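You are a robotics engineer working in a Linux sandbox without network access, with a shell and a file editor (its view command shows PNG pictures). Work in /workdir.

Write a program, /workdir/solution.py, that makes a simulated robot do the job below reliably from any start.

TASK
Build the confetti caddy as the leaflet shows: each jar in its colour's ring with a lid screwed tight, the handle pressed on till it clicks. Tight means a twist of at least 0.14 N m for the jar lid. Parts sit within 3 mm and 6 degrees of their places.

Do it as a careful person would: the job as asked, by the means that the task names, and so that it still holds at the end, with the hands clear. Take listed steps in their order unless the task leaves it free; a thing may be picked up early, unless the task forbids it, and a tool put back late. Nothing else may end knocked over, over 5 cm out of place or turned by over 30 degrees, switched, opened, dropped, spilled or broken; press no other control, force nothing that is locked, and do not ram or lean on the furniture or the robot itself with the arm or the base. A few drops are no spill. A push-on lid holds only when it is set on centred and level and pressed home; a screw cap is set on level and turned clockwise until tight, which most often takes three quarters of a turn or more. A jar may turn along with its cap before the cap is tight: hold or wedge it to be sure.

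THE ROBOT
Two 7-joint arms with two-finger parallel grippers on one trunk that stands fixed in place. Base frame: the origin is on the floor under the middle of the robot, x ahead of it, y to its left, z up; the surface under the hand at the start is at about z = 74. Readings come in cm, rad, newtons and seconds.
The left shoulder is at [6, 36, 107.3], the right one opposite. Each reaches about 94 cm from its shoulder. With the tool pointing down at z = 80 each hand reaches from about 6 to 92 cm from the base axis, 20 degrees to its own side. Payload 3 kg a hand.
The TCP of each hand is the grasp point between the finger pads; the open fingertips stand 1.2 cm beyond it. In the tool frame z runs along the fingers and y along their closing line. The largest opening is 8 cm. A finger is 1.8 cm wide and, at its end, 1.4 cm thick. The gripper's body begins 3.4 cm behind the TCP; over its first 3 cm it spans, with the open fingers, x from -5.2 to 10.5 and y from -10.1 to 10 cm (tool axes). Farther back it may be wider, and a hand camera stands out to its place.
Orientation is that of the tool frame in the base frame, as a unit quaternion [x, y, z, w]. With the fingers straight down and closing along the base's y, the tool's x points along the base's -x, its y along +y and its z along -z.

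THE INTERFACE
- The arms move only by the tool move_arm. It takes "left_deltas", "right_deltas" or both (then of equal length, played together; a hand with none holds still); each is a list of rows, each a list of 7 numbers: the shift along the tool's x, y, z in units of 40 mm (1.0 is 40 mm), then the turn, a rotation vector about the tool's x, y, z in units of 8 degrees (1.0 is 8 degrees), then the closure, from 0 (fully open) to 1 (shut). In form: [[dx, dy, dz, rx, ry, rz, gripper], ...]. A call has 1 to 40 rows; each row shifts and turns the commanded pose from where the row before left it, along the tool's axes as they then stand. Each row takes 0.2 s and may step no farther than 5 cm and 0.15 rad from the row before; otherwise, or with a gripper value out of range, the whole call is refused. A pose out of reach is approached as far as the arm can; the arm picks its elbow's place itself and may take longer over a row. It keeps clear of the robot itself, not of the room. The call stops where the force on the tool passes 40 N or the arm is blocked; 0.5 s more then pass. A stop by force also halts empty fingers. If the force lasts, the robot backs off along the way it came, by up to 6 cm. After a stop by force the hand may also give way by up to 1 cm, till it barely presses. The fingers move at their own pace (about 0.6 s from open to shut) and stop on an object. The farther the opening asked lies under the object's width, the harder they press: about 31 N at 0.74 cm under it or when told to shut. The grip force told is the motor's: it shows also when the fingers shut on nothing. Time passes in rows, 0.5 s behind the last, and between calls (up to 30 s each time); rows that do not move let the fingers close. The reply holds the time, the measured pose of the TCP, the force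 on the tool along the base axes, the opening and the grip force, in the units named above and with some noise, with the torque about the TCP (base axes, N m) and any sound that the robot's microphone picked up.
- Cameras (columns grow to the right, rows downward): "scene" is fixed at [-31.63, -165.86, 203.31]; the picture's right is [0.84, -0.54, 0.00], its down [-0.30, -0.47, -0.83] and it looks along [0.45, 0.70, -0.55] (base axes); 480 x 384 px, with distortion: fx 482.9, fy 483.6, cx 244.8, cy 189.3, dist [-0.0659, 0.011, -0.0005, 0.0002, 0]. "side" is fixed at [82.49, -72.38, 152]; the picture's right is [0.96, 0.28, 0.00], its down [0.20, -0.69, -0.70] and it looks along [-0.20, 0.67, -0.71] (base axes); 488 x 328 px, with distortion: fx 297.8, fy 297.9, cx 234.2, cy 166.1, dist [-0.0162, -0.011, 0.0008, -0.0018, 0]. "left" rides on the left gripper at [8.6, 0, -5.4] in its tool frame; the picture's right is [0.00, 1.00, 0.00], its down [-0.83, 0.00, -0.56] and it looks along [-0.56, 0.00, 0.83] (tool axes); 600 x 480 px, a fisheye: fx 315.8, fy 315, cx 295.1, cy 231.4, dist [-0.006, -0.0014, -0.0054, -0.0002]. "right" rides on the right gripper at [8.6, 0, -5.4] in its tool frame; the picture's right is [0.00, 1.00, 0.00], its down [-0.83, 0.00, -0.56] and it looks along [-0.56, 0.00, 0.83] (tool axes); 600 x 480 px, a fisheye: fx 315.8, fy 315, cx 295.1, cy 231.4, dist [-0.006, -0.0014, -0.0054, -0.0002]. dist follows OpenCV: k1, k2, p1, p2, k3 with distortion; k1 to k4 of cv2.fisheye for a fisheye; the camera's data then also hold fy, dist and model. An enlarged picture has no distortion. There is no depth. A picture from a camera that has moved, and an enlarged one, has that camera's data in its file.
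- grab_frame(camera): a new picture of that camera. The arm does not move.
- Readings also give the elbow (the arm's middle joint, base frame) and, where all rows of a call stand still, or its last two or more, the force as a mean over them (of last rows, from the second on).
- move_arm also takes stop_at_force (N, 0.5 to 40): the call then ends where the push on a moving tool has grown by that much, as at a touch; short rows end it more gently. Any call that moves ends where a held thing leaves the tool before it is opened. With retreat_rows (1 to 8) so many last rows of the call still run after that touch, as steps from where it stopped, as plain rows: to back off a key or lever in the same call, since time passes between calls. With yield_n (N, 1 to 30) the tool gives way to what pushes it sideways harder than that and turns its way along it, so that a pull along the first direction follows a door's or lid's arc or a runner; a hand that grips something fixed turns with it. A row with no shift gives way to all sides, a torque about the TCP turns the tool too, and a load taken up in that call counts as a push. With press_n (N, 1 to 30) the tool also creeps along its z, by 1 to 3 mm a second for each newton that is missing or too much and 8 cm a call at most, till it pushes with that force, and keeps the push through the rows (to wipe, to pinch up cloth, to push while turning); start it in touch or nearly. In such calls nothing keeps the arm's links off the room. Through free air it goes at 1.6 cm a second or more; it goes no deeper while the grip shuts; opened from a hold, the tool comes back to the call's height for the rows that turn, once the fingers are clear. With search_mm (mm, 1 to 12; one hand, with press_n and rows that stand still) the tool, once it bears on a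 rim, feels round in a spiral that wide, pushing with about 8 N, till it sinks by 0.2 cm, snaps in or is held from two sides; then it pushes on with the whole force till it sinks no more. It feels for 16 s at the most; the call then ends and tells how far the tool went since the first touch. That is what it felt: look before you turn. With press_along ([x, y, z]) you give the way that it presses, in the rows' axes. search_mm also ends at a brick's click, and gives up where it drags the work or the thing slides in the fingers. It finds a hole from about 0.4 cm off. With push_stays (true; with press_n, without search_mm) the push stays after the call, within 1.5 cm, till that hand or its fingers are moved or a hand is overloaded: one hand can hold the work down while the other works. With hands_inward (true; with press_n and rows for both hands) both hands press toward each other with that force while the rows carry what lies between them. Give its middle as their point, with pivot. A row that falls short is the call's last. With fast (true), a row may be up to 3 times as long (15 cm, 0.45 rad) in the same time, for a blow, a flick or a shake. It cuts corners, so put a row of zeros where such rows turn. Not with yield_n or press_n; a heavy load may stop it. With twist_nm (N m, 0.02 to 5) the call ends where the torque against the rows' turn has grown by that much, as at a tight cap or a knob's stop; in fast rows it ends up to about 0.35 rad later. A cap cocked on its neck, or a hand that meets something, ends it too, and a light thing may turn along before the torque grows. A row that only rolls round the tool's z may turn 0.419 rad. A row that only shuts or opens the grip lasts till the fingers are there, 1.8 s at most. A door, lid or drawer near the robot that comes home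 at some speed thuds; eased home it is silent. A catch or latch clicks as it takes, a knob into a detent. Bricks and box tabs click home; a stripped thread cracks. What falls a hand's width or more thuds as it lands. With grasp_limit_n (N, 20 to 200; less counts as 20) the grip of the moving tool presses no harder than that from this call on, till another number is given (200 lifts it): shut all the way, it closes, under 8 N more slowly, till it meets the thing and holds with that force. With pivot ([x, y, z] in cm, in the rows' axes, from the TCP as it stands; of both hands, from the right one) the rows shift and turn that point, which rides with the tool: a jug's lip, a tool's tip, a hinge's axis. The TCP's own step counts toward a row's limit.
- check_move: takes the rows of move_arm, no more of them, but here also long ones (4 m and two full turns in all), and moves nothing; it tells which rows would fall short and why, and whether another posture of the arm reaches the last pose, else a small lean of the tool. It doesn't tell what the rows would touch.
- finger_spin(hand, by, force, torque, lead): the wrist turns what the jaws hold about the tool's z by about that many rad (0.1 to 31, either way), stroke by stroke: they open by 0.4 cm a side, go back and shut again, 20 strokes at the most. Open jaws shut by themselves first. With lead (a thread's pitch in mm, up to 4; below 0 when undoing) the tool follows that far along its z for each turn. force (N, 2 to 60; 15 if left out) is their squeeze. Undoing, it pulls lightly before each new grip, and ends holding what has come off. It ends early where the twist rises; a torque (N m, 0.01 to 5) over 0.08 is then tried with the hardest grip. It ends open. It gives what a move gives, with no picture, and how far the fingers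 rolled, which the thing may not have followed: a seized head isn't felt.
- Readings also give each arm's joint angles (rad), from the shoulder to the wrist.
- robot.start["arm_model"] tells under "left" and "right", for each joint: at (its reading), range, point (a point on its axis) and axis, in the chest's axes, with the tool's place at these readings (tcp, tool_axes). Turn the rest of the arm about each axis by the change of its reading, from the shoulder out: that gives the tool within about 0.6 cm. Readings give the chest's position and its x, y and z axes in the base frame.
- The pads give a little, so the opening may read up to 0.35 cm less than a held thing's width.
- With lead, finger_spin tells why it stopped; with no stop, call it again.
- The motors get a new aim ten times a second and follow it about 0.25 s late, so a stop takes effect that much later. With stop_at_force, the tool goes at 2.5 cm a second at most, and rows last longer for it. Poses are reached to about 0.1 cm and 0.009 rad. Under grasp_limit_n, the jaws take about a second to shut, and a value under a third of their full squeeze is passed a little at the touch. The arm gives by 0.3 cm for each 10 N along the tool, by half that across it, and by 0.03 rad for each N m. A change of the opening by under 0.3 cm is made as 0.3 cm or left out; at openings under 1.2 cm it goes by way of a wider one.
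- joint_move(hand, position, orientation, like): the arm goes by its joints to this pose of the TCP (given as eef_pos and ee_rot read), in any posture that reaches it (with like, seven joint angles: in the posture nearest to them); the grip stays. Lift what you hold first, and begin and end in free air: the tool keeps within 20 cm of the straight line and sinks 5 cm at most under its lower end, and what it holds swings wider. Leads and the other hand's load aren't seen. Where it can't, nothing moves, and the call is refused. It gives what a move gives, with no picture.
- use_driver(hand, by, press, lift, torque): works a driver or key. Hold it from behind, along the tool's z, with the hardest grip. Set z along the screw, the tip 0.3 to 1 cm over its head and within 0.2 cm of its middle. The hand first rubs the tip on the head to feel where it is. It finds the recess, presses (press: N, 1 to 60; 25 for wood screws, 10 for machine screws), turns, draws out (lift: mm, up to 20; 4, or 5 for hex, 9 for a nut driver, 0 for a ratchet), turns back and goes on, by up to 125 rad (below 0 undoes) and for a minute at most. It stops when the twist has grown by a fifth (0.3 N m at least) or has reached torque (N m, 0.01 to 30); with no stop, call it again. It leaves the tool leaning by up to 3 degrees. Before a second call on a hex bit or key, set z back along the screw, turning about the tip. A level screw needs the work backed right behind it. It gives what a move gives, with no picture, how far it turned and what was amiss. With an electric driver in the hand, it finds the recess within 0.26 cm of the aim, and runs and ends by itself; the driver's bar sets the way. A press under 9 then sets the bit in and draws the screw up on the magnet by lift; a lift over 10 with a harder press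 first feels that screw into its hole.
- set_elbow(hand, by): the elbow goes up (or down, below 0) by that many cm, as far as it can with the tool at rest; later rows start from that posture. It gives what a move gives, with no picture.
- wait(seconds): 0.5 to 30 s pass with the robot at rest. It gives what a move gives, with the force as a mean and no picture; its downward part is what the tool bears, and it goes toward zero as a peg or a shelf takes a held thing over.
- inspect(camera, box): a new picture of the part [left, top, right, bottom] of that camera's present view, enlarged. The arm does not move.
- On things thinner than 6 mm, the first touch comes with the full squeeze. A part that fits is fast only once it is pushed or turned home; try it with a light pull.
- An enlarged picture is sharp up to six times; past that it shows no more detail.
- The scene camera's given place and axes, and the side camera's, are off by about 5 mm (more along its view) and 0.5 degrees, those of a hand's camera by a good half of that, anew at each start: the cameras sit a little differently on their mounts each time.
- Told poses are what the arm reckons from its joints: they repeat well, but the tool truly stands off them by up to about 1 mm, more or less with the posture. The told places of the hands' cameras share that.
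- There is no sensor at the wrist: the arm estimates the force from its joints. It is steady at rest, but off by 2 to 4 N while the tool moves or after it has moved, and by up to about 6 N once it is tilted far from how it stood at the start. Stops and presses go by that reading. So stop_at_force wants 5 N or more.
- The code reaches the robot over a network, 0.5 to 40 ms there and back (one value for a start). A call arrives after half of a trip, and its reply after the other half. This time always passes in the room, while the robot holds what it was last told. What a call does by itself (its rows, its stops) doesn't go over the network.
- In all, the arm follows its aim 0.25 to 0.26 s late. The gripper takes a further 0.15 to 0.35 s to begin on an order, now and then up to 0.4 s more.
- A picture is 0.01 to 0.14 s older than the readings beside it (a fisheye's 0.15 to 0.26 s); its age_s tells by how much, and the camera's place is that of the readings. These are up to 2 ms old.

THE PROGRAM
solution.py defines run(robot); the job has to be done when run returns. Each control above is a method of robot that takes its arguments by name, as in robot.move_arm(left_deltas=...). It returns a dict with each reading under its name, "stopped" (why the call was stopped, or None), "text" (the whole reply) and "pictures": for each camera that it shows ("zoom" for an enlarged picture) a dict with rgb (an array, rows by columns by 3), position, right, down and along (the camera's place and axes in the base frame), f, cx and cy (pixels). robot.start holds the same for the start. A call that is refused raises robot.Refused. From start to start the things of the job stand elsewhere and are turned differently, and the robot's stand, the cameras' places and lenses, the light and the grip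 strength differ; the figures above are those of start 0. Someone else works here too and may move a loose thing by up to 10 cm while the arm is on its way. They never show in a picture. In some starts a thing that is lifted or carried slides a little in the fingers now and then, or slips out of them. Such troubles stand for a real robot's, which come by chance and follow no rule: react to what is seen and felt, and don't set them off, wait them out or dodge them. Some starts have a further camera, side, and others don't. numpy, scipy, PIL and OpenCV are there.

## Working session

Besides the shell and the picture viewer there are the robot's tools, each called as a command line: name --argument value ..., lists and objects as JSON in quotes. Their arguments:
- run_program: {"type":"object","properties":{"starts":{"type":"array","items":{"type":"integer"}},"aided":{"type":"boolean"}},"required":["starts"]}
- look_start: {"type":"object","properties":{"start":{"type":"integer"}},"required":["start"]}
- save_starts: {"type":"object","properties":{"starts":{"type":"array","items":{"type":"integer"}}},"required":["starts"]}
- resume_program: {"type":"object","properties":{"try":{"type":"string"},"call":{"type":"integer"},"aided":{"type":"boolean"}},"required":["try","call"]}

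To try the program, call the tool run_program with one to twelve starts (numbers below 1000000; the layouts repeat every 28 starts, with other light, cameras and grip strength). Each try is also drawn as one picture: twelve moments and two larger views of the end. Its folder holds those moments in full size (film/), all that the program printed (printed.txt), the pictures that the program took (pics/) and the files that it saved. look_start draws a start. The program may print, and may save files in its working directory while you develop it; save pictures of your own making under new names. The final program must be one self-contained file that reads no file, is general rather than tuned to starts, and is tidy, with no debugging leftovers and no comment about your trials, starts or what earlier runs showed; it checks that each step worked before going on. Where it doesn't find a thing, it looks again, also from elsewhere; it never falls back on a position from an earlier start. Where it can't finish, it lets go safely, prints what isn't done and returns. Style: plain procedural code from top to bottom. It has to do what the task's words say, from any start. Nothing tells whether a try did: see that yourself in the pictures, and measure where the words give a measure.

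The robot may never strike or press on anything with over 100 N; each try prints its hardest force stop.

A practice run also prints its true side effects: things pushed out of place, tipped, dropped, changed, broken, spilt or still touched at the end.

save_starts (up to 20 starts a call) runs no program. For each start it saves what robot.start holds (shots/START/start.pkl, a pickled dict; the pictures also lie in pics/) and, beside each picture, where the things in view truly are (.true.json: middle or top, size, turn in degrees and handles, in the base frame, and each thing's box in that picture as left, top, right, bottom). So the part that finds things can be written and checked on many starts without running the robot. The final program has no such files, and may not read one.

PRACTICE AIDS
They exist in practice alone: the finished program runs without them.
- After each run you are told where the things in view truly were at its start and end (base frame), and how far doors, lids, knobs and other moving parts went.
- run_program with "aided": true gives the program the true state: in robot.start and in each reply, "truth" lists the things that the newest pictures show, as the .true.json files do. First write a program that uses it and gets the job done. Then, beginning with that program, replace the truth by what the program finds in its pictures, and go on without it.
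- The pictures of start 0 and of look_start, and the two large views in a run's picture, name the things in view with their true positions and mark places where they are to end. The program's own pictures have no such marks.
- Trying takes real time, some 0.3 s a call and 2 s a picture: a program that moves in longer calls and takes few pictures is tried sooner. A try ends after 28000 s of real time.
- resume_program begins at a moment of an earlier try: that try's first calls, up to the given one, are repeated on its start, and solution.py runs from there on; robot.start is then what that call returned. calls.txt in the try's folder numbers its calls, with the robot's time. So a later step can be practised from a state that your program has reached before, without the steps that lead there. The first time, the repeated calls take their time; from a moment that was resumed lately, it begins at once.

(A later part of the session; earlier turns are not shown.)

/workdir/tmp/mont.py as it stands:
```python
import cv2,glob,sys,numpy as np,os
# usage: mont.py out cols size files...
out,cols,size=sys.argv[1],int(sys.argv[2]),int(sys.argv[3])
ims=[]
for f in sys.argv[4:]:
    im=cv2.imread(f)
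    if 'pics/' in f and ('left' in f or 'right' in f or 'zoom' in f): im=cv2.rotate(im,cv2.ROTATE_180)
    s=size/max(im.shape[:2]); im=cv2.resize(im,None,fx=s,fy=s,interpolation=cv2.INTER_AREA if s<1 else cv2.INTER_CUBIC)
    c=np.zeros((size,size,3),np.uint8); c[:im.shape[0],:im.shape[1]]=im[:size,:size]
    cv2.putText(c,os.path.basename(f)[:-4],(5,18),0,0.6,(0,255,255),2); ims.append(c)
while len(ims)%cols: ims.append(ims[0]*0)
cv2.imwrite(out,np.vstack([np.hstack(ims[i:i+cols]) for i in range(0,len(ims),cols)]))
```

```bash
cd /workdir
mkdir -p exp; cat > exp/lib.py <<'E'
import numpy as np, json, time
from scipy.spatial.transform import Rotation as Rot
np.set_printoptions(precision=2,suppress=True,linewidth=200)
DOWN=np.diag([-1.,1,-1])
S={}
def note(r):
    if 'left_eef_pos' in r: S['r']=r
    return r
def pose(h):
    r=S['r']; return np.array(r[h+'_eef_pos'],float),Rot.from_quat(r[h+'_ee_rot']).as_matrix()
def ori(yaw,tilt=0):
    return Rot.from_euler('z',yaw,degrees=True).as_matrix()@Rot.from_euler('y',-tilt,degrees=True).as_matrix()@DOWN
G={'left':0.,'right':0.}
def rows_to(p0,R0,p1,R1,g,step=3.,turn=.14):
    rv=Rot.from_matrix(R0.T@R1).as_rotvec()
    n=max(1,int(np.ceil(max(np.linalg.norm(p1-p0)/step,np.linalg.norm(rv)/turn))))
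    rows=[];R=R0;d=Rot.from_rotvec(rv/n).as_matrix()
    for i in range(n):
        rows.append([*(R.T@(p1-p0)/n/4),*(np.degrees(rv/n)/8),g]); R=R@d
    return [[float(x) for x in r] for r in rows]
def brief(r,h,tag=''):
    extra=[l for l in r['text'].split('\n') if not l.startswith(('left_','right_','chest','time','right joints','left joints'))]
    print(tag,'t',r['time'],r[h+'_eef_pos'],'F',r[h+'_ft_force'],'T',r[h+'_wrist_torque'],'w',r[h+'_gripper_width'],r[h+'_grasp_force'],r['stopped'],extra)
def go(h,p,R=None,step=3.,tag=None,**kw):
    p0,R0=pose(h); R=R0 if R is None else R
    rows=rows_to(p0,R0,np.array(p,float),R,G[h],step)
    for i in range(0,len(rows),40):
        r=note(S['robot'].move_arm(**{h+'_deltas':rows[i:i+40]},**kw))
        if r['stopped']: break
    if tag or r['stopped']: brief(r,h,f'{tag} -> {np.array(p)}')
    return r
def grip(h,w,tag=None,**kw):
    G[h]=float(np.clip(1-w/8,0,1))
    r=note(S['robot'].move_arm(**{h+'_deltas':[[0,0,0,0,0,0,G[h]]]},**kw))
    if tag: brief(r,h,tag)
    return r
def still(h,n,tag,**kw):
    r=note(S['robot'].move_arm(**{h+'_deltas':[[0,0,0,0,0,0,G[h]]]*n},**kw)); brief(r,h,tag); return r
def truth(name):
    return [t for t in S['r'].get('truth') or [] if name in t['name']]
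def fresh(name):
    r=S['robot'].grab_frame(camera='side')
    return [(t['centre'],t['yaw'],t['tilt']) for t in r['truth'] if name in t['name']]
def project(c,P):
    P=np.asarray(P,float)-c['position']
    x,y,z=P@c['right'],P@c['down'],P@c['along']
    r=np.hypot(x,y)+1e-12; t=np.arctan2(r,z); k=c['dist']
    td=t*(1+k[0]*t**2+k[1]*t**4+k[2]*t**6+k[3]*t**8)
    return np.array([c['f']*x/r*td+c['cx'],c['fy']*y/r*td+c['cy']])
def zoom(h,P,rad):
    p,R=pose(h); a=np.radians(34.2)
    c=dict(position=p+R@[8.6,0,-5.4],right=R@[0,1,0],down=R@[-np.cos(a),0,-np.sin(a)],along=R@[-np.sin(a),0,np.cos(a)],f=315.8,fy=315,cx=295,cy=231,dist=[0,0,0,0])
    u,v=project(c,P); s=max(50,316*rad/np.linalg.norm(np.array(P)-c['position']))
    return S['robot'].inspect(camera=h,box=[int(max(0,u-s)),int(max(0,v-s)),int(min(600,u+s)),int(min(480,v+s))])
def begin(robot):
    S['robot']=robot; S['r']=robot.start
    for h in G:
        G[h]=0. if robot.start[h+'_grasp_force']<5 and robot.start[h+'_gripper_width']>7.9 else (1. if robot.start[h+'_grasp_force']>5 else 1-robot.start[h+'_gripper_width']/8)
E
cat > exp/e1.py <<'E'
def run(robot):
    begin(robot); t0=time.time()
    pl=np.array(truth('plate')[0]['centre']); B=np.array([pl[0]-5,pl[1]-29.3,76.4])
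    h='left'
    r=robot.check_move(left_deltas=[[-15,0,0,0,0,0,0],[0,0,0,0,0,30,0]]); print(r['text'],[k for k in r])
    ps=sorted([t['centre'] for t in truth('pillar')],key=lambda c:-c[0]*100+c[1])
    for c,(hx,hy) in zip(ps,[(4.5,9.8),(4.5,-9.8),(-4.5,10.7),(-4.5,-10.7)]):
        R=ori(-170) if c[1]>pl[1]-8 else ori(0)
        c=np.array(c)
        go(h,[*pose(h)[0][:2],97]); go(h,[c[0],c[1],97],ori(-90));go(h,[c[0],c[1],97],R); grip(h,3.2)
        go(h,c+[0,0,4],tag='pre'); go(h,c+[0,0,1.2],step=1,tag='at'); grip(h,0,'closed')
        go(h,c+[0,0,4],step=.5,tag='lift'); go(h,[c[0],c[1],97]); go(h,[c[0],c[1],97],ori(-90))
        H=B+[hx,hy,0]
        go(h,[H[0],H[1],97],ori(-20)); go(h,H+[0,0,4.6],tag='hover'); go(h,H+[0,0,4.3],tag='hover')
        zoom(h,H+[0,0,2],3)
        r=go(h,H+[0,0,2.5],step=.2,stop_at_force=6,tag='ins')
        if pose(h)[0][2]>H[2]+3.1: still(h,3,'search',press_n=15,search_mm=4)
        else: still(h,5,'press',press_n=15)
        grip(h,2.6,'open'); go(h,pose(h)[0]+[0,0,5])
        print(fresh('pillar'))
    print('real',time.time()-t0)
E
cat exp/lib.py exp/e1.py > solution.py
```

```text
(no output)
```

run_program --starts '[13]' --aided true

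```text
start 13: the program ran to its end; ended at 176 s after 79 calls; force stops 0; side effects: none; picture: runs/007_start13/film.png
truly, at the start (base frame, cm): wooden pillar middle [55.9, 48.8, 77.5], turned -90.0 degrees; wooden pillar middle [55.9, 43.6, 77.5], turned -90.0 degrees; wooden pillar middle [55.9, 38.4, 77.5], turned -90.0 degrees; wooden pillar middle [46.6, 18.7, 77.2], turned -58.0 degrees; well plate middle [69.4, 40.0, 77.4], turned -90.0 degrees; white confetti jar middle [53.9, -12.8, 79.2], turned 132.0 degrees; gold confetti jar middle [74.3, -12.1, 79.2], turned -114.0 degrees; silver confetti jar middle [72.6, -26.9, 79.2], turned 0.0 degrees; pink confetti jar middle [64.4, -26.9, 79.2], turned 0.0 degrees; blue confetti jar middle [75.8, -5.1, 79.2], turned 131.0 degrees; green confetti jar middle [67.1, -18.7, 79.2], turned 2.0 degrees; confetti scoop middle [48.6, 42.5, 80.0], turned -90.0 degrees; picker pen middle [48.6, 48.5, 80.4], turned -90.0 degrees; jar lid middle [46.9, -8.3, 75.5], turned 170.0 degrees; jar lid middle [48.6, -18.7, 75.5], turned 90.0 degrees; jar lid middle [61.3, -19.8, 75.5], turned 22.0 degrees
truly, at the end (base frame, cm): wooden pillar middle [59.4, 21.6, 78.1], turned 62.0 degrees; wooden pillar middle [66.7, 6.0, 77.4], turned 33.0 degrees; wooden pillar middle [68.4, 20.7, 78.1], turned 63.0 degrees; wooden pillar middle [59.5, 0.2, 78.1], turned -80.0 degrees; well plate middle [69.4, 40.0, 77.4], turned -90.0 degrees; white confetti jar middle [53.9, -12.8, 79.2], turned 131.0 degrees; gold confetti jar middle [74.3, -12.1, 79.2], turned -114.0 degrees; silver confetti jar middle [72.6, -26.9, 79.2], turned 0.0 degrees; pink confetti jar middle [64.4, -26.9, 79.2], turned 0.0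 degrees; blue confetti jar middle [75.8, -5.1, 79.2], turned 131.0 degrees; green confetti jar middle [67.1, -18.7, 79.2], turned 2.0 degrees; confetti scoop middle [48.6, 42.5, 80.0], turned -90.0 degrees; picker pen middle [48.6, 48.5, 80.4], turned -90.0 degrees; jar lid middle [46.9, -8.3, 75.5], turned 170.0 degrees; jar lid middle [48.6, -18.7, 75.5], turned 90.0 degrees; jar lid middle [61.3, -19.8, 75.5], turned 22.0 degrees
as much as was asked; the commanded pose now lies on the row's line, as far along as the tool got"]
search t 135.6 [59.41, 21.47, 79.1] F [0.1, -2.3, 0.3] T [0.05, 0.01, -0.04] w 1.52 30.7 stopped in row 3 (left hand): it sank and bears again, or is held from two sides; the commanded pose is now the measured one ['the left tool went since the first touch: [-0.5, 0.06, -1.06]', 'stopped in row 3 (left hand): it sank and bears again, or is held from two sides; the commanded pose is now the measured one']
open t 136.7 [59.4, 21.47, 79.09] F [-0.1, -1.2, -0.3] T [0.05, 0.0, -0.04] w 2.62 0.0 None []
[([59.4, 21.5, 78.1], 62.0, 0), ([66.7, 5.9, 77.4], 33.0, 90), ([68.4, 20.6, 78.1], 63.0, 0), ([46.6, 18.7, 77.2], -58.0, 0)]
pre -> [46.6 18.7 81.2] t 147.4 [46.57, 18.67, 81.21] F [-0.2, -0.4, -0.1] T [-0.04, 0.03, 0.11] w 3.22 0.1 None []
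at -> [46.6 18.7 78.4] t 148.5 [46.6, 18.68, 78.4] F [0.9, -0.8, -0.5] T [0.18, -0.09, -0.05] w 3.22 0.0 None []
closed t 149.7 [46.6, 18.68, 78.39] F [1.1, -0.8, -0.4] T [0.17, -0.06, -0.08] w 1.52 30.6 None []
lift -> [46.6 18.7 81.2] t 151.4 [46.59, 18.7, 81.21] F [-0.5, -0.4, -0.2] T [-0.04, -0.25, 0.0] w 1.52 30.7 None []
hover -> [59.9  0.  81. ] t 160.2 [59.86, -0.09, 81.04] F [0.3, -0.9, -0.2] T [-0.04, 0.08, 0.11] w 1.52 30.9 None []
hover -> [59.9  0.  80.7] t 160.9 [59.93, 0.0, 80.65] F [1.2, 0.8, -0.8] T [-0.33, 0.09, -0.17] w 1.52 30.9 None []
ins -> [59.9  0.  78.9] t 162.6 [59.94, -0.02, 80.17] F [0.6, -0.6, -1.6] T [-0.22, -0.09, -0.16] w 1.52 31.4 stopped in row 5 (left hand): the force on the tool changed by as much as was asked; the commanded pose now lies on the row's line, as far along as the tool got ["stopped in row 5 (left hand): the force on the tool changed by as much as was asked; the commanded pose now lies on the row's line, as far along as the tool got"]
search t 174.3 [59.48, 0.15, 79.09] F [-1.0, -0.1, 0.1] T [-0.05, 0.01, -0.35] w 1.52 30.7 stopped in row 3 (left hand): it sank and bears again, or is held from two sides; the commanded pose is now the measured one ['the left tool went since the first touch: [-0.43, 0.16, -1.08]', 'stopped in row 3 (left hand): it sank and bears again, or is held from two sides; the commanded pose is now the measured one']
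open t 175.3 [59.49, 0.16, 79.08] F [-1.0, -0.2, -0.1] T [-0.05, -0.02, -0.35] w 2.6 0.0 None []
[([59.4, 21.6, 78.1], 62.0, 0), ([66.7, 6.0, 77.4], 33.0, 90), ([68.4, 20.7, 78.1], 63.0, 0), ([59.5, 0.2, 78.1], -80.0, 0)]
real 339.6669454574585
```

```bash
cd /workdir; cat $(ls -d runs/* | tail -1)/printed.txt | cut -c1-420 | head -30
```

```text
left hand would fall short: row 1, 2 (row 1: the arm is stretched; short by 20.0 cm and 0.0 rad; no clear posture reaches the last pose from here) ['stopped', 'text', 'left hand would fall short', 'truth', 'pictures']
pre -> [55.9 38.4 81.5] t 10.2 [56.01, 38.45, 81.51] F [0.5, -0.3, 0.4] T [-0.02, 0.08, 0.0] w 3.22 0.1 None []
at -> [55.9 38.4 78.7] t 11.3 [55.92, 38.37, 78.72] F [-0.4, -1.3, 1.2] T [0.18, -0.12, 0.02] w 3.22 0.1 None []
closed t 12.5 [55.92, 38.37, 78.72] F [-0.2, -1.1, 1.0] T [0.17, -0.1, 0.0] w 1.52 31.1 None []
lift -> [55.9 38.4 81.5] t 14.2 [55.89, 38.36, 81.46] F [0.6, 0.3, -0.9] T [0.11, 0.05, -0.13] w 1.52 30.6 None []
hover -> [68.9 20.5 81. ] t 22.6 [68.9, 20.5, 81.06] F [0.3, -0.4, -0.4] T [-0.03, -0.08, -0.15] w 1.52 30.9 None []
hover -> [68.9 20.5 80.7] t 23.3 [68.87, 20.5, 80.66] F [-1.6, -1.0, -1.5] T [-0.03, -0.17, -0.14] w 1.52 31.5 None []
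ins -> [68.9 20.5 78.9] t 24.9 [68.87, 20.49, 80.19] F [-0.5, -0.1, 0.5] T [-0.2, -0.16, -0.14] w 1.52 30.9 stopped in row 5 (left hand): the force on the tool changed by as much as was asked; the commanded pose now lies on the row's line, as far along as the tool got ["stopped in row 5 (left hand): the force on the tool changed by as much as was asked; the commanded pose now lies on the row's line, as far along as t
search t 41.0 [68.39, 20.55, 79.09] F [0.3, -1.3, -0.6] T [0.0, 0.03, -0.17] w 1.52 31.1 stopped in row 3 (left hand): it sank and bears again, or is held from two sides; the commanded pose is now the measured one ['the left tool went since the first touch: [-0.53, 0.07, -1.13]', 'stopped in row 3 (left hand): it sank and bears again, or is held from two sides; the commanded pose is now the measured one']
open t 42.1 [68.38, 20.55, 79.08] F [0.6, -0.9, -1.7] T [0.03, 0.01, -0.15] w 2.62 0.0 None []
[([55.9, 48.8, 77.5], -90.0, 0), ([55.9, 43.6, 77.5], -90.0, 0), ([68.4, 20.6, 78.1], 63.0, 0), ([46.6, 18.7, 77.2], -58.0, 0)]
pre -> [55.9 43.6 81.5] t 52.5 [55.97, 43.59, 81.55] F [0.6, -0.9, -0.9] T [0.29, 0.06, -0.05] w 3.22 0.0 None []
at -> [55.9 43.6 78.7] t 53.7 [55.82, 43.68, 78.65] F [1.7, 0.2, -0.7] T [0.0, 0.11, -0.07] w 3.22 0.1 None []
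closed t 54.8 [55.83, 43.68, 78.66] F [1.2, -0.3, -0.8] T [0.05, 0.12, -0.05] w 1.52 31.0 None []
lift -> [55.9 43.6 81.5] t 56.6 [55.93, 43.6, 81.47] F [0.6, -0.2, 0.4] T [0.11, -0.16, -0.12] w 1.52 30.8 None []
hover -> [68.9  0.9 81. ] t 65.2 [68.22, 3.89, 96.65] F [0.6, -0.9, -0.1] T [-0.13, -0.07, 0.1] w 1.52 30.7 None ['left hand out of reach, approached as far as the arm can: row 1 (row 1: the arm would meet the other arm; short by 2.3 cm and 0.0 rad)']
hover -> [68.9  0.9 80.7] t 66.0 [68.22, 3.91, 96.65] F [0.6, -0.6, -0.1] T [-0.17, -0.07, 0.1] w 1.52 30.7 None ['left hand out of reach, approached as far as the arm can: row 1 (row 1: the arm would meet the other arm; short by 2.7 cm and 0.0 rad)']
ins -> [68.9  0.9 78.9] t 86.5 [68.22, 3.73, 96.04] F [-0.3, -1.0, -0.2] T [0.03, -0.06, -0.07] w 1.52 30.9 None []
search t 99.0 [68.18, 3.71, 88.03] F [-0.7, -0.1, -0.1] T [-0.03, -0.11, 0.14] w 1.52 31.5 None []
open t 99.9 [68.18, 3.71, 88.04] F [-0.7, -0.2, -0.3] T [-0.03, -0.11, 0.14] w 2.62 0.1 None []
[([55.9, 48.8, 77.5], -90.0, 0), ([66.8, 5.8, 77.4], 33.0, 90), ([68.4, 20.6, 78.1], 63.0, 0), ([46.6, 18.7, 77.2], -58.0, 0)]
pre -> [55.9 48.8 81.5] t 110.9 [56.01, 48.75, 81.53] F [0.8, 1.5, -0.7] T [-0.34, 0.13, -0.15] w 3.22 0.0 None []
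at -> [55.9 48.8 78.7] t 112.1 [55.84, 48.82, 78.69] F [0.4, -1.7, -0.1] T [0.14, -0.07, -0.06] w 3.22 0.1 None []
closed t 113.6 [55.84, 48.82, 78.68] F [0.5, -1.5, -0.2] T [0.12, -0.07, -0.05] w 1.52 31.2 None []
lift -> [55.9 48.8 81.5] t 115.3 [55.88, 48.84, 81.49] F [-0.6, -1.1, -0.4] T [-0.02, -0.16, 0.01] w 1.52 30.7 None []
hover -> [59.9 21.4 81. ] t 123.9 [59.97, 21.42, 80.91] F [1.0, -0.1, 0.0] T [-0.15, 0.13, -0.11] w 1.52 31.0 None []
hover -> [59.9 21.4 80.7] t 124.7 [59.87, 21.46, 80.79] F [1.3, 0.0, 0.6] T [-0.06, 0.14, -0.12] w 1.52 30.7 None []
ins -> [59.9 21.4 78.9] t 126.3 [59.88, 21.39, 80.18] F [-0.1, -1.2, -1.2] T [0.18, -0.15, 0.05] w 1.52 31.2 stopped in row 5 (left hand): the force on the tool changed by as much as was asked; the commanded pose now lies on the row's line, as far along as the tool got ["stopped in row 5 (left hand): the force on the tool changed by as much as was asked; the commanded pose now lies on the row's line, as far along as 
search t 135.6 [59.41, 21.47, 79.1] F [0.1, -2.3, 0.3] T [0.05, 0.01, -0.04] w 1.52 30.7 stopped in row 3 (left hand): it sank and bears again, or is held from two sides; the commanded pose is now the measured one ['the left tool went since the first touch: [-0.5, 0.06, -1.06]', 'stopped in row 3 (left hand): it sank and bears again, or is held from two sides; the commanded pose is now the measured one']
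open t 136.7 [59.4, 21.47, 79.09] F [-0.1, -1.2, -0.3] T [0.05, 0.0, -0.04] w 2.62 0.0 None []
```

```bash
cd /workdir
sed -n 18,23p runs/007_start13/calls.txt
cat > exp/e2.py <<'E'
def run(robot):
    begin(robot); t0=time.time()
    pl=np.array([69.4,40,77.4]); B=np.array([pl[0]-5.5,pl[1]-29.25,76.5])
    h='left'
    go('right',[45,-40,105],step=4.9)
    for c,(hx,hy),R in zip([[55.9,43.6,77.5],[55.9,48.8,77.5],[46.6,18.7,77.2]],[(4.5,-9.8),(-4.5,10.7),(-4.5,-10.7)],[ori(-170),ori(-170),ori(-90)]):
        c=np.array(c)
        go(h,[*pose(h)[0][:2],92],step=4.9); go(h,[c[0],c[1],92],R,step=4.9); grip(h,3.2)
        go(h,c+[0,0,4],step=4.9); go(h,c+[0,0,1.2],step=1); grip(h,0)
        go(h,c+[0,0,4],step=1); go(h,[c[0],c[1],92],step=4.9)
        H=B+[hx,hy,0]
        go(h,[H[0],H[1],92],ori(-90),step=4.9); go(h,H+[0,0,4.2],step=4.9)
        r=go(h,H+[0,0,2.3],step=.2,stop_at_force=8,tag='ins')
        if pose(h)[0][2]>H[2]+3.0: still(h,3,'search',press_n=15,search_mm=4)
        grip(h,2.6); go(h,pose(h)[0]+[0,0,5])
    print(fresh('pillar'))
    R=ori(-20,10)
    go(h,[*pose(h)[0][:2],92],step=4.9); go(h,[pl[0],pl[1],92],R,step=4.9); grip(h,4)
    go(h,[pl[0],pl[1],81],step=4.9); go(h,[pl[0],pl[1],78.1],step=1,tag='at'); grip(h,0,'closed'); go(h,[pl[0],pl[1],80],step=.5,tag='lift')
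    go(h,[pl[0],pl[1],89],tag='up'); print(fresh('plate'))
    go(h,[B[0],B[1],89]); go(h,[B[0],B[1],86.8],tag='hover'); zoom(h,[B[0],B[1],84],8)
    go(h,[B[0],B[1],81.3],step=.3,stop_at_force=8,tag='ins'); print(fresh('plate'))
    still(h,5,'press',press_n=15); print(fresh('plate'))
    grip(h,4);go(h,[B[0],B[1],92]); print(fresh('plate'))
    go(h,[50,40,105],ori(0),step=4.9)
    print('real',time.time()-t0)
E
cat exp/lib.py exp/e2.py > solution.py
```

```text
18 42.1 s move_arm
19 43.0 s move_arm
20 43.1 s grab_frame
21 44.6 s move_arm
22 47.1 s move_arm
23 49.7 s move_arm
```

resume_program --try "runs/007_start13" --call 20 --aided true

```text
start 13: the program ran to its end; ended at 128 s after 61 calls; force stops 0; side effects: none; picture: runs/008_start13/film.png
truly, at the start (base frame, cm): wooden pillar middle [55.9, 48.8, 77.5], turned -90.0 degrees; wooden pillar middle [55.9, 43.6, 77.5], turned -90.0 degrees; wooden pillar middle [55.9, 38.4, 77.5], turned -90.0 degrees; wooden pillar middle [46.6, 18.7, 77.2], turned -58.0 degrees; well plate middle [69.4, 40.0, 77.4], turned -90.0 degrees; white confetti jar middle [53.9, -12.8, 79.2], turned 132.0 degrees; gold confetti jar middle [74.3, -12.1, 79.2], turned -114.0 degrees; silver confetti jar middle [72.6, -26.9, 79.2], turned 0.0 degrees; pink confetti jar middle [64.4, -26.9, 79.2], turned 0.0 degrees; blue confetti jar middle [75.8, -5.1, 79.2], turned 131.0 degrees; green confetti jar middle [67.1, -18.7, 79.2], turned 2.0 degrees; confetti scoop middle [48.6, 42.5, 80.0], turned -90.0 degrees; picker pen middle [48.6, 48.5, 80.4], turned -90.0 degrees; jar lid middle [46.9, -8.3, 75.5], turned 170.0 degrees; jar lid middle [48.6, -18.7, 75.5], turned 90.0 degrees; jar lid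 middle [61.3, -19.8, 75.5], turned 22.0 degrees
truly, at the end (base frame, cm): wooden pillar middle [59.4, 21.4, 78.1], turned -11.0 degrees; wooden pillar middle [68.4, 0.9, 78.1], turned -10.0 degrees; wooden pillar middle [68.4, 20.5, 78.1], turned 63.0 degrees; wooden pillar middle [59.4, 0.0, 78.1], turned -58.0 degrees; well plate middle [63.9, 10.6, 81.0], turned -90.0 degrees; white confetti jar middle [53.9, -12.8, 79.2], turned 131.0 degrees; gold confetti jar middle [74.3, -12.1, 79.2], turned -114.0 degrees; silver confetti jar middle [72.6, -26.9, 79.2], turned 0.0 degrees; pink confetti jar middle [64.4, -26.9, 79.2], turned 0.0 degrees; blue confetti jar middle [75.8, -5.1, 79.2], turned 131.0 degrees; green confetti jar middle [67.1, -18.7, 79.2], turned 2.0 degrees; confetti scoop middle [48.6, 42.5, 80.0], turned -90.0 degrees; picker pen middle [48.6, 48.5, 80.4], turned -90.0 degrees; jar lid middle [46.9, -8.3, 75.5], turned 170.0 degrees; jar lid middle [48.6, -18.7, 75.5], turned 90.0 degrees; jar lid middle [61.3, -19.8, 75.5], turned 22.0 degrees
commanded pose now lies on the row's line, as far along as the tool got ["stopped in row 10 (left hand): the force on the tool changed by as much as was asked; the commanded pose now lies on the row's line, as far along as the tool got"]
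ins -> [59.4  21.45 78.8 ] t 84.1 [59.36, 21.41, 79.28] F [0.5, -0.7, -2.0] T [0.19, 0.04, -0.05] w 1.52 30.9 stopped in row 10 (left hand): the force on the tool changed by as much as was asked; the commanded pose now lies on the row's line, as far along as the tool got ["stopped in row 10 (left hand): the force on the tool changed by as much as was asked; the commanded pose now lies on the row's line, as far along as the tool got"]
ins -> [59.4   0.05 78.8 ] t 100.4 [59.42, 0.01, 79.23] F [-0.8, -0.9, -0.4] T [0.02, -0.02, 0.06] w 1.52 30.6 stopped in row 10 (left hand): the force on the tool changed by as much as was asked; the commanded pose now lies on the row's line, as far along as the tool got ["stopped in row 10 (left hand): the force on the tool changed by as much as was asked; the commanded pose now lies on the row's line, as far along as the tool got"]
[([59.4, 21.4, 78.1], -10.0, 0), ([68.4, 0.9, 78.1], -10.0, 0), ([68.4, 20.5, 78.1], 62.0, 0), ([59.4, 0.0, 78.1], -58.0, 0)]
at -> [69.4 40.  78.1] t 109.2 [69.36, 40.02, 78.0] F [-1.8, 0.7, 0.7] T [-0.18, -0.32, 0.03] w 4.0 0.1 None []
closed t 110.4 [69.35, 40.02, 78.0] F [-1.6, 0.6, 1.3] T [-0.14, -0.32, -0.03] w 2.16 31.2 None []
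lift -> [69.4 40.  80. ] t 111.9 [69.45, 40.06, 80.02] F [0.5, -1.1, -1.4] T [0.19, 0.07, -0.05] w 2.16 31.0 None []
up -> [69.4 40.  89. ] t 113.2 [69.35, 39.97, 88.99] F [-1.2, 0.0, -1.4] T [-0.08, -0.36, 0.01] w 2.16 30.7 None []
[([69.4, 40.0, 88.4], -90.0, 0)]
hover -> [63.9  10.75 86.8 ] t 116.5 [63.86, 10.7, 86.81] F [-1.0, 0.8, -2.0] T [-0.05, -0.27, -0.04] w 2.16 30.6 None []
ins -> [63.9  10.75 81.3 ] t 121.2 [63.91, 10.64, 81.63] F [0.3, -0.2, -0.8] T [-0.1, 0.05, -0.09] w 2.16 30.5 stopped in row 19 (left hand): the force on the tool changed by as much as was asked; the commanded pose now lies on the row's line, as far along as the tool got ["stopped in row 19 (left hand): the force on the tool changed by as much as was asked; the commanded pose now lies on the row's line, as far along as the tool got"]
[([64.0, 10.6, 81.0], -91.0, 0)]
press t 122.8 [63.92, 10.64, 81.62] F [-7.2, 3.8, 12.3] T [-0.12, 0.14, -0.07] w 2.16 30.8 None []
[([64.0, 10.6, 81.0], -90.0, 0)]
[([63.9, 10.6, 81.0], -90.0, 0)]
real 127.7242648601532
```

```bash
cd /workdir; sed -i "s/extra=\[l for l in r\['text'\].split('\\\\n') if not l.startswith((/extra=[l for l in r['text'].split('\\\\n') if not l.startswith(('stopped',/; s/r\['stopped'\],extra/(r['stopped'] or '')[:110],extra/" exp/lib.py; grep -n extra exp/lib.py
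cat > exp/e3.py <<'E'
def run(robot):
    begin(robot); t0=time.time()
    B=np.array([63.9,10.7,76.4]); h='right'; R=ori(0)
    c=np.array([67.1,-18.7,83.6]); H=B+[3.4,-6.2,0]
    go(h,[c[0],c[1],92],R,step=4.9); grip(h,5); go(h,c+[0,0,2],step=4.9); go(h,c+[0,0,.25],step=1,tag='at'); grip(h,0,'closed')
    go(h,c+[0,0,11],tag='up'); print(fresh('green'))
    go(h,H+[0,0,18]); go(h,H+[0,0,13.5],tag='hover'); zoom(h,H+[0,0,5],5)
    go(h,H+[0,0,8.6],step=.4,stop_at_force=8,tag='ins'); print(fresh('green'))
    grip(h,4.5); go(h,H+[0,0,16]); print(fresh('green'))
    c=np.array([48.6,-18.7,76.2])
    go(h,[c[0],c[1],92],step=4.9);grip(h,5); go(h,c+[0,0,2],step=4.9); go(h,c+[0,0,.1],step=1,tag='at'); grip(h,0,'closed')
    go(h,[c[0],c[1],92],step=4.9); zoom(h,pose(h)[0],3)
    go(h,[H[0],H[1],90],ori(150),step=4.9);go(h,H+[0,0,11],tag='hover'); go(h,H+[0,0,10.6],tag='hover'); zoom(h,pose(h)[0]-[0,0,1],4)
    print('CALL mark',S['r']['time'])
    go(h,H+[0,0,8.6],step=.15,stop_at_force=6,tag='touch'); print(fresh('green'),fresh('lid')[1])
    zoom(h,pose(h)[0]-[0,0,1],4)
    for i in range(8):
        r=note(robot.move_arm(right_deltas=[[0,0,0,0,0,1,1]]*4,press_n=6,twist_nm=0.2)); brief(r,h,'turn'); print(fresh('green'),fresh('lid')[1])
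    zoom(h,pose(h)[0]-[0,0,1],4)
    print('real',time.time()-t0)
E
cat exp/lib.py exp/e3.py > solution.py
```

```text
22:    extra=[l for l in r['text'].split('\n') if not l.startswith(('stopped','left_','right_','chest','time','right joints','left joints'))]
23:    print(tag,'t',r['time'],r[h+'_eef_pos'],'F',r[h+'_ft_force'],'T',r[h+'_wrist_torque'],'w',r[h+'_gripper_width'],r[h+'_grasp_force'],(r['stopped'] or '')[:110],extra)
```

resume_program --try "runs/008_start13" --call 81 --aided true

```text
start 13: the program ran to its end; ended at 174 s after 55 calls; force stops 0; side effects: caddy green is still touched; picture: runs/009_start13/film.png
truly, at the start (base frame, cm): wooden pillar middle [55.9, 48.8, 77.5], turned -90.0 degrees; wooden pillar middle [55.9, 43.6, 77.5], turned -90.0 degrees; wooden pillar middle [55.9, 38.4, 77.5], turned -90.0 degrees; wooden pillar middle [46.6, 18.7, 77.2], turned -58.0 degrees; well plate middle [69.4, 40.0, 77.4], turned -90.0 degrees; white confetti jar middle [53.9, -12.8, 79.2], turned 132.0 degrees; gold confetti jar middle [74.3, -12.1, 79.2], turned -114.0 degrees; silver confetti jar middle [72.6, -26.9, 79.2], turned 0.0 degrees; pink confetti jar middle [64.4, -26.9, 79.2], turned 0.0 degrees; blue confetti jar middle [75.8, -5.1, 79.2], turned 131.0 degrees; green confetti jar middle [67.1, -18.7, 79.2], turned 2.0 degrees; confetti scoop middle [48.6, 42.5, 80.0], turned -90.0 degrees; picker pen middle [48.6, 48.5, 80.4], turned -90.0 degrees; jar lid middle [46.9, -8.3, 75.5], turned 170.0 degrees; jar lid middle [48.6, -18.7, 75.5], turned 90.0 degrees; jar lid middle [61.3, -19.8, 75.5], turned 22.0 degrees
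truly, at the end (base frame, cm): wooden pillar middle [59.4, 21.4, 78.1], turned -10.0 degrees; wooden pillar middle [68.4, 0.9, 78.1], turned -10.0 degrees; wooden pillar middle [68.4, 20.5, 78.1], turned 63.0 degrees; wooden pillar middle [59.4, 0.0, 78.1], turned -58.0 degrees; well plate middle [63.9, 10.8, 81.0], turned -90.0 degrees; white confetti jar middle [53.9, -12.8, 79.2], turned 131.0 degrees; gold confetti jar middle [74.3, -12.1, 79.2], turned -114.0 degrees; silver confetti jar middle [72.6, -26.9, 79.2], turned 0.0 degrees; pink confetti jar middle [64.4, -26.9, 79.2], turned 0.0 degrees; blue confetti jar middle [75.8, -5.1, 79.2], turned 131.0 degrees; green confetti jar middle [67.1, 4.6, 81.0], turned -143.0 degrees; confetti scoop middle [48.6, 42.5, 80.0], turned -90.0 degrees; picker pen middle [48.6, 48.5, 80.4], turned -90.0 degrees; jar lid middle [46.9, -8.3, 75.5], turned 170.0 degrees; jar lid middle [51.9, -27.3, 75.5], turned 88.0 degrees; jar lid middle [61.3, -19.8, 75.5], turned 22.0 degrees
 89.8], 2.0, 1)]
hover -> [67.3  4.5 89.9] t 140.3 [67.29, 4.52, 89.91] F [-0.1, 1.9, 0.9] T [-0.21, -0.24, -0.16] w 2.81 30.8  []
ins -> [67.3  4.5 85. ] t 143.7 [67.3, 4.52, 85.72] F [-2.0, 1.5, -0.5] T [-0.21, -0.28, -0.02] w 2.81 31.4 stopped in row 13 (right hand): the force on the tool changed by as much as was asked; the commanded pose now  []
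[([67.3, 4.5, 81.0], 2.0, 1)]
[([67.3, 4.5, 81.0], 2.0, 0)]
at -> [ 48.6 -18.7  76.3] t 151.2 [48.6, -18.68, 76.27] F [0.8, 1.7, 1.1] T [-0.21, -0.18, 0.06] w 4.99 0.1  []
closed t 152.8 [48.6, -18.69, 76.27] F [0.8, 1.7, 0.9] T [-0.21, -0.16, 0.05] w 0.0 22.1  []
hover -> [67.3  4.5 87.4] t 159.3 [67.26, 4.57, 87.48] F [1.6, 3.4, 0.8] T [-0.41, 0.06, -0.04] w 0.0 22.3  []
hover -> [67.3  4.5 87. ] t 160.0 [67.31, 4.56, 86.96] F [0.5, 0.9, 1.7] T [-0.16, -0.21, 0.11] w 0.0 22.3  []
CALL mark 160.0
touch -> [67.3  4.5 85. ] t 161.7 [67.35, 4.57, 86.68] F [0.9, 2.9, 0.7] T [-0.34, -0.1, 0.08] w 0.0 22.4 stopped in row 5 (right hand): the force on the tool changed by as much as was asked; the commanded pose now l []
[([67.3, 4.5, 81.0], 2.0, 0)] ([51.9, -27.3, 75.5], 88.0, 0)
turn t 163.2 [67.38, 4.54, 86.67] F [0.5, 0.4, 6.8] T [-0.15, -0.1, 0.01] w 0.0 21.5  []
[([67.3, 4.6, 81.0], -27.0, 0)] ([51.9, -27.3, 75.5], 88.0, 0)
turn t 164.6 [67.38, 4.56, 86.67] F [1.3, -0.1, 7.3] T [0.09, 0.08, 0.03] w 0.0 21.2  []
[([67.3, 4.7, 81.0], -59.0, 0)] ([51.9, -27.3, 75.5], 88.0, 0)
turn t 166.4 [67.35, 4.55, 86.68] F [0.6, 1.2, 4.4] T [-0.17, -0.06, -0.15] w 0.0 22.6  []
[([67.3, 4.7, 81.0], -87.0, 0)] ([51.9, -27.3, 75.5], 88.0, 0)
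turn t 167.6 [67.4, 4.58, 86.68] F [0.6, 2.5, 2.0] T [-0.12, -0.22, -0.01] w 0.0 21.3 stopped in row 3 (right hand): the torque grew by the amount asked; the commanded pose is now the measured one []
[([67.4, 4.7, 81.0], -100.0, 0)] ([51.9, -27.3, 75.5], 88.0, 0)
turn t 169.5 [67.54, 4.52, 86.68] F [-0.2, -1.4, 4.3] T [-0.15, -0.11, -0.01] w 0.0 22.1  []
[([67.3, 4.7, 81.0], -108.0, 0)] ([51.9, -27.3, 75.5], 88.0, 0)
turn t 170.9 [67.49, 4.48, 86.68] F [1.1, 1.4, 7.1] T [-0.51, 0.29, -0.04] w 0.0 21.8  []
[([67.2, 4.7, 81.0], -123.0, 0)] ([51.9, -27.3, 75.5], 88.0, 0)
turn t 172.4 [67.54, 4.49, 86.69] F [1.5, -0.9, 7.8] T [-0.25, 0.14, 0.05] w 0.0 21.6  []
[([67.2, 4.7, 81.0], -129.0, 0)] ([51.9, -27.3, 75.5], 88.0, 0)
turn t 173.9 [67.49, 4.49, 86.68] F [1.0, 0.2, 8.1] T [-0.35, 0.15, 0.12] w 0.0 22.0  []
[([67.1, 4.6, 81.0], -143.0, 0)] ([51.9, -27.3, 75.5], 88.0, 0)
real 131.5915105342865
```

```bash
cd /workdir; d=$(ls -d runs/* | tail -1); cat $d/printed.txt | cut -c1-330; python3 tmp/mont.py tmp/a.png 3 500 $d/pics/*zoom.png
```

```text
at -> [ 67.1  -18.7   83.85] t 134.1 [67.06, -18.66, 83.78] F [1.1, 3.5, 0.3] T [-0.14, 0.02, -0.03] w 4.99 0.1  []
closed t 135.7 [67.05, -18.66, 83.92] F [0.9, 1.2, 1.3] T [-0.11, -0.02, -0.13] w 2.81 30.6  []
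up -> [ 67.1 -18.7  94.6] t 137.1 [67.08, -18.76, 94.47] F [1.5, 1.9, -1.0] T [-0.18, -0.02, -0.03] w 2.81 30.8  []
[([67.1, -18.8, 89.8], 2.0, 1)]
hover -> [67.3  4.5 89.9] t 140.3 [67.29, 4.52, 89.91] F [-0.1, 1.9, 0.9] T [-0.21, -0.24, -0.16] w 2.81 30.8  []
ins -> [67.3  4.5 85. ] t 143.7 [67.3, 4.52, 85.72] F [-2.0, 1.5, -0.5] T [-0.21, -0.28, -0.02] w 2.81 31.4 stopped in row 13 (right hand): the force on the tool changed by as much as was asked; the commanded pose now  []
[([67.3, 4.5, 81.0], 2.0, 1)]
[([67.3, 4.5, 81.0], 2.0, 0)]
at -> [ 48.6 -18.7  76.3] t 151.2 [48.6, -18.68, 76.27] F [0.8, 1.7, 1.1] T [-0.21, -0.18, 0.06] w 4.99 0.1  []
closed t 152.8 [48.6, -18.69, 76.27] F [0.8, 1.7, 0.9] T [-0.21, -0.16, 0.05] w 0.0 22.1  []
hover -> [67.3  4.5 87.4] t 159.3 [67.26, 4.57, 87.48] F [1.6, 3.4, 0.8] T [-0.41, 0.06, -0.04] w 0.0 22.3  []
hover -> [67.3  4.5 87. ] t 160.0 [67.31, 4.56, 86.96] F [0.5, 0.9, 1.7] T [-0.16, -0.21, 0.11] w 0.0 22.3  []
CALL mark 160.0
touch -> [67.3  4.5 85. ] t 161.7 [67.35, 4.57, 86.68] F [0.9, 2.9, 0.7] T [-0.34, -0.1, 0.08] w 0.0 22.4 stopped in row 5 (right hand): the force on the tool changed by as much as was asked; the commanded pose now l []
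[([67.3, 4.5, 81.0], 2.0, 0)] ([51.9, -27.3, 75.5], 88.0, 0)
turn t 163.2 [67.38, 4.54, 86.67] F [0.5, 0.4, 6.8] T [-0.15, -0.1, 0.01] w 0.0 21.5  []
[([67.3, 4.6, 81.0], -27.0, 0)] ([51.9, -27.3, 75.5], 88.0, 0)
turn t 164.6 [67.38, 4.56, 86.67] F [1.3, -0.1, 7.3] T [0.09, 0.08, 0.03] w 0.0 21.2  []
[([67.3, 4.7, 81.0], -59.0, 0)] ([51.9, -27.3, 75.5], 88.0, 0)
turn t 166.4 [67.35, 4.55, 86.68] F [0.6, 1.2, 4.4] T [-0.17, -0.06, -0.15] w 0.0 22.6  []
[([67.3, 4.7, 81.0], -87.0, 0)] ([51.9, -27.3, 75.5], 88.0, 0)
turn t 167.6 [67.4, 4.58, 86.68] F [0.6, 2.5, 2.0] T [-0.12, -0.22, -0.01] w 0.0 21.3 stopped in row 3 (right hand): the torque grew by the amount asked; the commanded pose is now the measured one []
[([67.4, 4.7, 81.0], -100.0, 0)] ([51.9, -27.3, 75.5], 88.0, 0)
turn t 169.5 [67.54, 4.52, 86.68] F [-0.2, -1.4, 4.3] T [-0.15, -0.11, -0.01] w 0.0 22.1  []
[([67.3, 4.7, 81.0], -108.0, 0)] ([51.9, -27.3, 75.5], 88.0, 0)
turn t 170.9 [67.49, 4.48, 86.68] F [1.1, 1.4, 7.1] T [-0.51, 0.29, -0.04] w 0.0 21.8  []
[([67.2, 4.7, 81.0], -123.0, 0)] ([51.9, -27.3, 75.5], 88.0, 0)
turn t 172.4 [67.54, 4.49, 86.69] F [1.5, -0.9, 7.8] T [-0.25, 0.14, 0.05] w 0.0 21.6  []
[([67.2, 4.7, 81.0], -129.0, 0)] ([51.9, -27.3, 75.5], 88.0, 0)
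turn t 173.9 [67.49, 4.49, 86.68] F [1.0, 0.2, 8.1] T [-0.35, 0.15, 0.12] w 0.0 22.0  []
[([67.1, 4.6, 81.0], -143.0, 0)] ([51.9, -27.3, 75.5], 88.0, 0)
real 131.5915105342865
```

```bash
cd /workdir
sed -n '96,106p' runs/009_start13/calls.txt | tr '\n' ';'
cat > exp/e4.py <<'E'
def yaw(h):
    R=pose(h)[1]; return round(float(np.degrees(np.arctan2(-R[1,0],-R[0,0]))),1)
def run(robot):
    begin(robot); t0=time.time()
    B=np.array([63.9,10.7,76.6]); h='right'; R=ori(0)
    H=np.array([67.3,4.5,76.6])
    c=np.array([51.9,-27.3,76.2])
    go(h,[c[0],c[1],92],step=4.9);grip(h,5); go(h,c+[0,0,2],step=4.9); go(h,c+[0,0,.1],step=1,tag='at'); grip(h,0,'closed')
    go(h,[c[0],c[1],92],step=4.9); zoom(h,pose(h)[0],3)
    go(h,[H[0],H[1],90],ori(170),step=4.9);go(h,H+[0,0,11],tag='hover'); go(h,H+[0,0,10.6],tag='hover'); zoom(h,pose(h)[0]-[0,0,1],4)
    go(h,H+[0,0,8.6],step=.15,stop_at_force=6,tag='touch'); print(fresh('green'),fresh('lid')[1])
    zoom(h,pose(h)[0]-[0,0,1],4)
    for i in range(8):
        r=note(robot.move_arm(right_deltas=[[0,0,0,0,0,1,1]]*4,press_n=6)); brief(r,h,'turn'); print(yaw(h),fresh('green'),fresh('lid')[1])
    zoom(h,pose(h)[0]-[0,0,1],4)
    print('real',time.time()-t0)
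E
cat exp/lib.py exp/e4.py > solution.py
```

```text
96 146.1 s grab_frame;97 148.0 s move_arm;98 149.2 s move_arm;99 150.3 s move_arm;100 151.2 s move_arm;101 152.8 s move_arm;102 154.1 s move_arm;103 154.2 s inspect;104 158.5 s move_arm;105 159.3 s move_arm;106 160.0 s move_arm;
```

resume_program --try "runs/009_start13" --call 98 --aided true

```text
start 13: the program ran to its end; ended at 176 s after 40 calls; force stops 0; side effects: caddy green is still touched; picture: runs/010_start13/film.png
truly, at the start (base frame, cm): wooden pillar middle [55.9, 48.8, 77.5], turned -90.0 degrees; wooden pillar middle [55.9, 43.6, 77.5], turned -90.0 degrees; wooden pillar middle [55.9, 38.4, 77.5], turned -90.0 degrees; wooden pillar middle [46.6, 18.7, 77.2], turned -58.0 degrees; well plate middle [69.4, 40.0, 77.4], turned -90.0 degrees; white confetti jar middle [53.9, -12.8, 79.2], turned 132.0 degrees; gold confetti jar middle [74.3, -12.1, 79.2], turned -114.0 degrees; silver confetti jar middle [72.6, -26.9, 79.2], turned 0.0 degrees; pink confetti jar middle [64.4, -26.9, 79.2], turned 0.0 degrees; blue confetti jar middle [75.8, -5.1, 79.2], turned 131.0 degrees; green confetti jar middle [67.1, -18.7, 79.2], turned 2.0 degrees; confetti scoop middle [48.6, 42.5, 80.0], turned -90.0 degrees; picker pen middle [48.6, 48.5, 80.4], turned -90.0 degrees; jar lid middle [46.9, -8.3, 75.5], turned 170.0 degrees; jar lid middle [48.6, -18.7, 75.5], turned 90.0 degrees; jar lid middle [61.3, -19.8, 75.5], turned 22.0 degrees
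truly, at the end (base frame, cm): wooden pillar middle [59.4, 21.4, 78.1], turned -10.0 degrees; wooden pillar middle [68.5, 1.0, 78.1], turned -10.0 degrees; wooden pillar middle [68.4, 20.6, 78.1], turned 63.0 degrees; wooden pillar middle [59.5, 0.0, 78.1], turned -58.0 degrees; well plate middle [63.9, 10.8, 81.0], turned -89.0 degrees; white confetti jar middle [53.9, -12.8, 79.2], turned 131.0 degrees; gold confetti jar middle [74.3, -12.1, 79.2], turned -114.0 degrees; silver confetti jar middle [72.6, -26.9, 79.2], turned 0.0 degrees; pink confetti jar middle [64.4, -26.9, 79.2], turned 0.0 degrees; blue confetti jar middle [75.8, -5.1, 79.2], turned 131.0 degrees; green confetti jar middle [67.4, 4.8, 81.0], turned -145.0 degrees; confetti scoop middle [48.6, 42.5, 80.0], turned -90.0 degrees; picker pen middle [48.6, 48.5, 80.4], turned -90.0 degrees; jar lid middle [46.9, -8.3, 75.5], turned 170.0 degrees; jar lid middle [48.6, -18.7, 75.5], turned 90.0 degrees; jar lid middle [61.3, -19.8, 75.5], turned 22.0 degrees
at -> [ 51.9 -27.3  76.3] t 152.9 [51.85, -27.31, 76.27] F [0.8, 0.0, 0.5] T [-0.19, 0.03, -0.04] w 4.99 0.1  []
closed t 154.3 [51.84, -27.32, 76.26] F [0.8, -0.1, 0.4] T [-0.18, 0.04, -0.04] w 0.0 21.2  []
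hover -> [67.3  4.5 87.6] t 161.4 [67.23, 4.51, 87.59] F [-0.6, 0.1, -1.0] T [-0.16, -0.21, 0.14] w 0.0 22.0  []
hover -> [67.3  4.5 87.2] t 162.1 [67.3, 4.47, 87.15] F [-0.5, 0.7, 0.8] T [-0.05, -0.17, -0.05] w 0.0 22.2  []
touch -> [67.3  4.5 85.2] t 164.2 [67.35, 4.51, 86.68] F [0.6, 2.0, 0.9] T [-0.17, 0.04, 0.06] w 0.0 21.6 stopped in row 8 (right hand): the force on the tool changed by as much as was asked; the commanded pose now l []
[([67.3, 4.5, 81.0], 2.0, 0)] ([48.6, -18.7, 75.5], 90.0, 0)
turn t 165.8 [67.41, 4.58, 86.7] F [3.1, 1.2, 4.4] T [-0.2, 0.33, 0.01] w 0.0 21.6  []
138.1 [([67.2, 4.7, 81.0], -18.0, 0)] ([48.6, -18.7, 75.5], 90.0, 0)
turn t 167.3 [67.45, 4.53, 86.7] F [0.1, -0.3, 6.3] T [-0.2, -0.06, 0.04] w 0.0 21.8  []
105.8 [([67.3, 4.7, 81.0], -38.0, 0)] ([48.6, -18.7, 75.5], 90.0, 0)
turn t 168.7 [67.41, 4.47, 86.65] F [0.1, -1.8, 5.8] T [-0.08, -0.18, -0.13] w 0.0 22.0  []
73.7 [([67.2, 4.7, 81.0], -58.0, 0)] ([48.6, -18.7, 75.5], 90.0, 0)
turn t 170.2 [67.39, 4.49, 86.64] F [1.2, -0.9, 8.0] T [-0.17, 0.1, -0.04] w 0.0 21.7  []
41.8 [([67.3, 4.7, 81.0], -71.0, 0)] ([48.6, -18.7, 75.5], 90.0, 0)
turn t 171.6 [67.37, 4.5, 86.64] F [0.9, -0.3, 5.2] T [-0.18, 0.05, -0.14] w 0.0 22.4  []
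9.8 [([67.3, 4.7, 81.0], -88.0, 0)] ([48.6, -18.7, 75.5], 90.0, 0)
turn t 173.0 [67.4, 4.5, 86.65] F [3.2, 1.6, 5.7] T [-0.43, 0.03, -0.1] w 0.0 21.7  []
-22.1 [([67.3, 4.8, 81.0], -106.0, 0)] ([48.6, -18.7, 75.5], 90.0, 0)
turn t 174.5 [67.37, 4.51, 86.65] F [1.7, 0.2, 2.9] T [-0.31, -0.18, -0.07] w 0.0 21.6  []
-54.3 [([67.3, 4.7, 81.0], -113.0, 0)] ([48.6, -18.7, 75.5], 90.0, 0)
turn t 175.9 [67.33, 4.57, 86.65] F [1.8, 1.3, 5.1] T [-0.19, 0.04, 0.1] w 0.0 22.6  []
-86.2 [([67.4, 4.8, 81.0], -145.0, 0)] ([48.6, -18.7, 75.5], 90.0, 0)
real 104.67670702934265
```

```bash
cd /workdir; d=$(ls -d runs/* | tail -1); head -8 $d/printed.txt | cut -c1-330; python3 tmp/mont.py tmp/a.png 4 400 $d/pics/*zoom.png
```

```text
at -> [ 51.9 -27.3  76.3] t 152.9 [51.85, -27.31, 76.27] F [0.8, 0.0, 0.5] T [-0.19, 0.03, -0.04] w 4.99 0.1  []
closed t 154.3 [51.84, -27.32, 76.26] F [0.8, -0.1, 0.4] T [-0.18, 0.04, -0.04] w 0.0 21.2  []
hover -> [67.3  4.5 87.6] t 161.4 [67.23, 4.51, 87.59] F [-0.6, 0.1, -1.0] T [-0.16, -0.21, 0.14] w 0.0 22.0  []
hover -> [67.3  4.5 87.2] t 162.1 [67.3, 4.47, 87.15] F [-0.5, 0.7, 0.8] T [-0.05, -0.17, -0.05] w 0.0 22.2  []
touch -> [67.3  4.5 85.2] t 164.2 [67.35, 4.51, 86.68] F [0.6, 2.0, 0.9] T [-0.17, 0.04, 0.06] w 0.0 21.6 stopped in row 8 (right hand): the force on the tool changed by as much as was asked; the commanded pose now l []
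[([67.3, 4.5, 81.0], 2.0, 0)] ([48.6, -18.7, 75.5], 90.0, 0)
turn t 165.8 [67.41, 4.58, 86.7] F [3.1, 1.2, 4.4] T [-0.2, 0.33, 0.01] w 0.0 21.6  []
138.1 [([67.2, 4.7, 81.0], -18.0, 0)] ([48.6, -18.7, 75.5], 90.0, 0)
```

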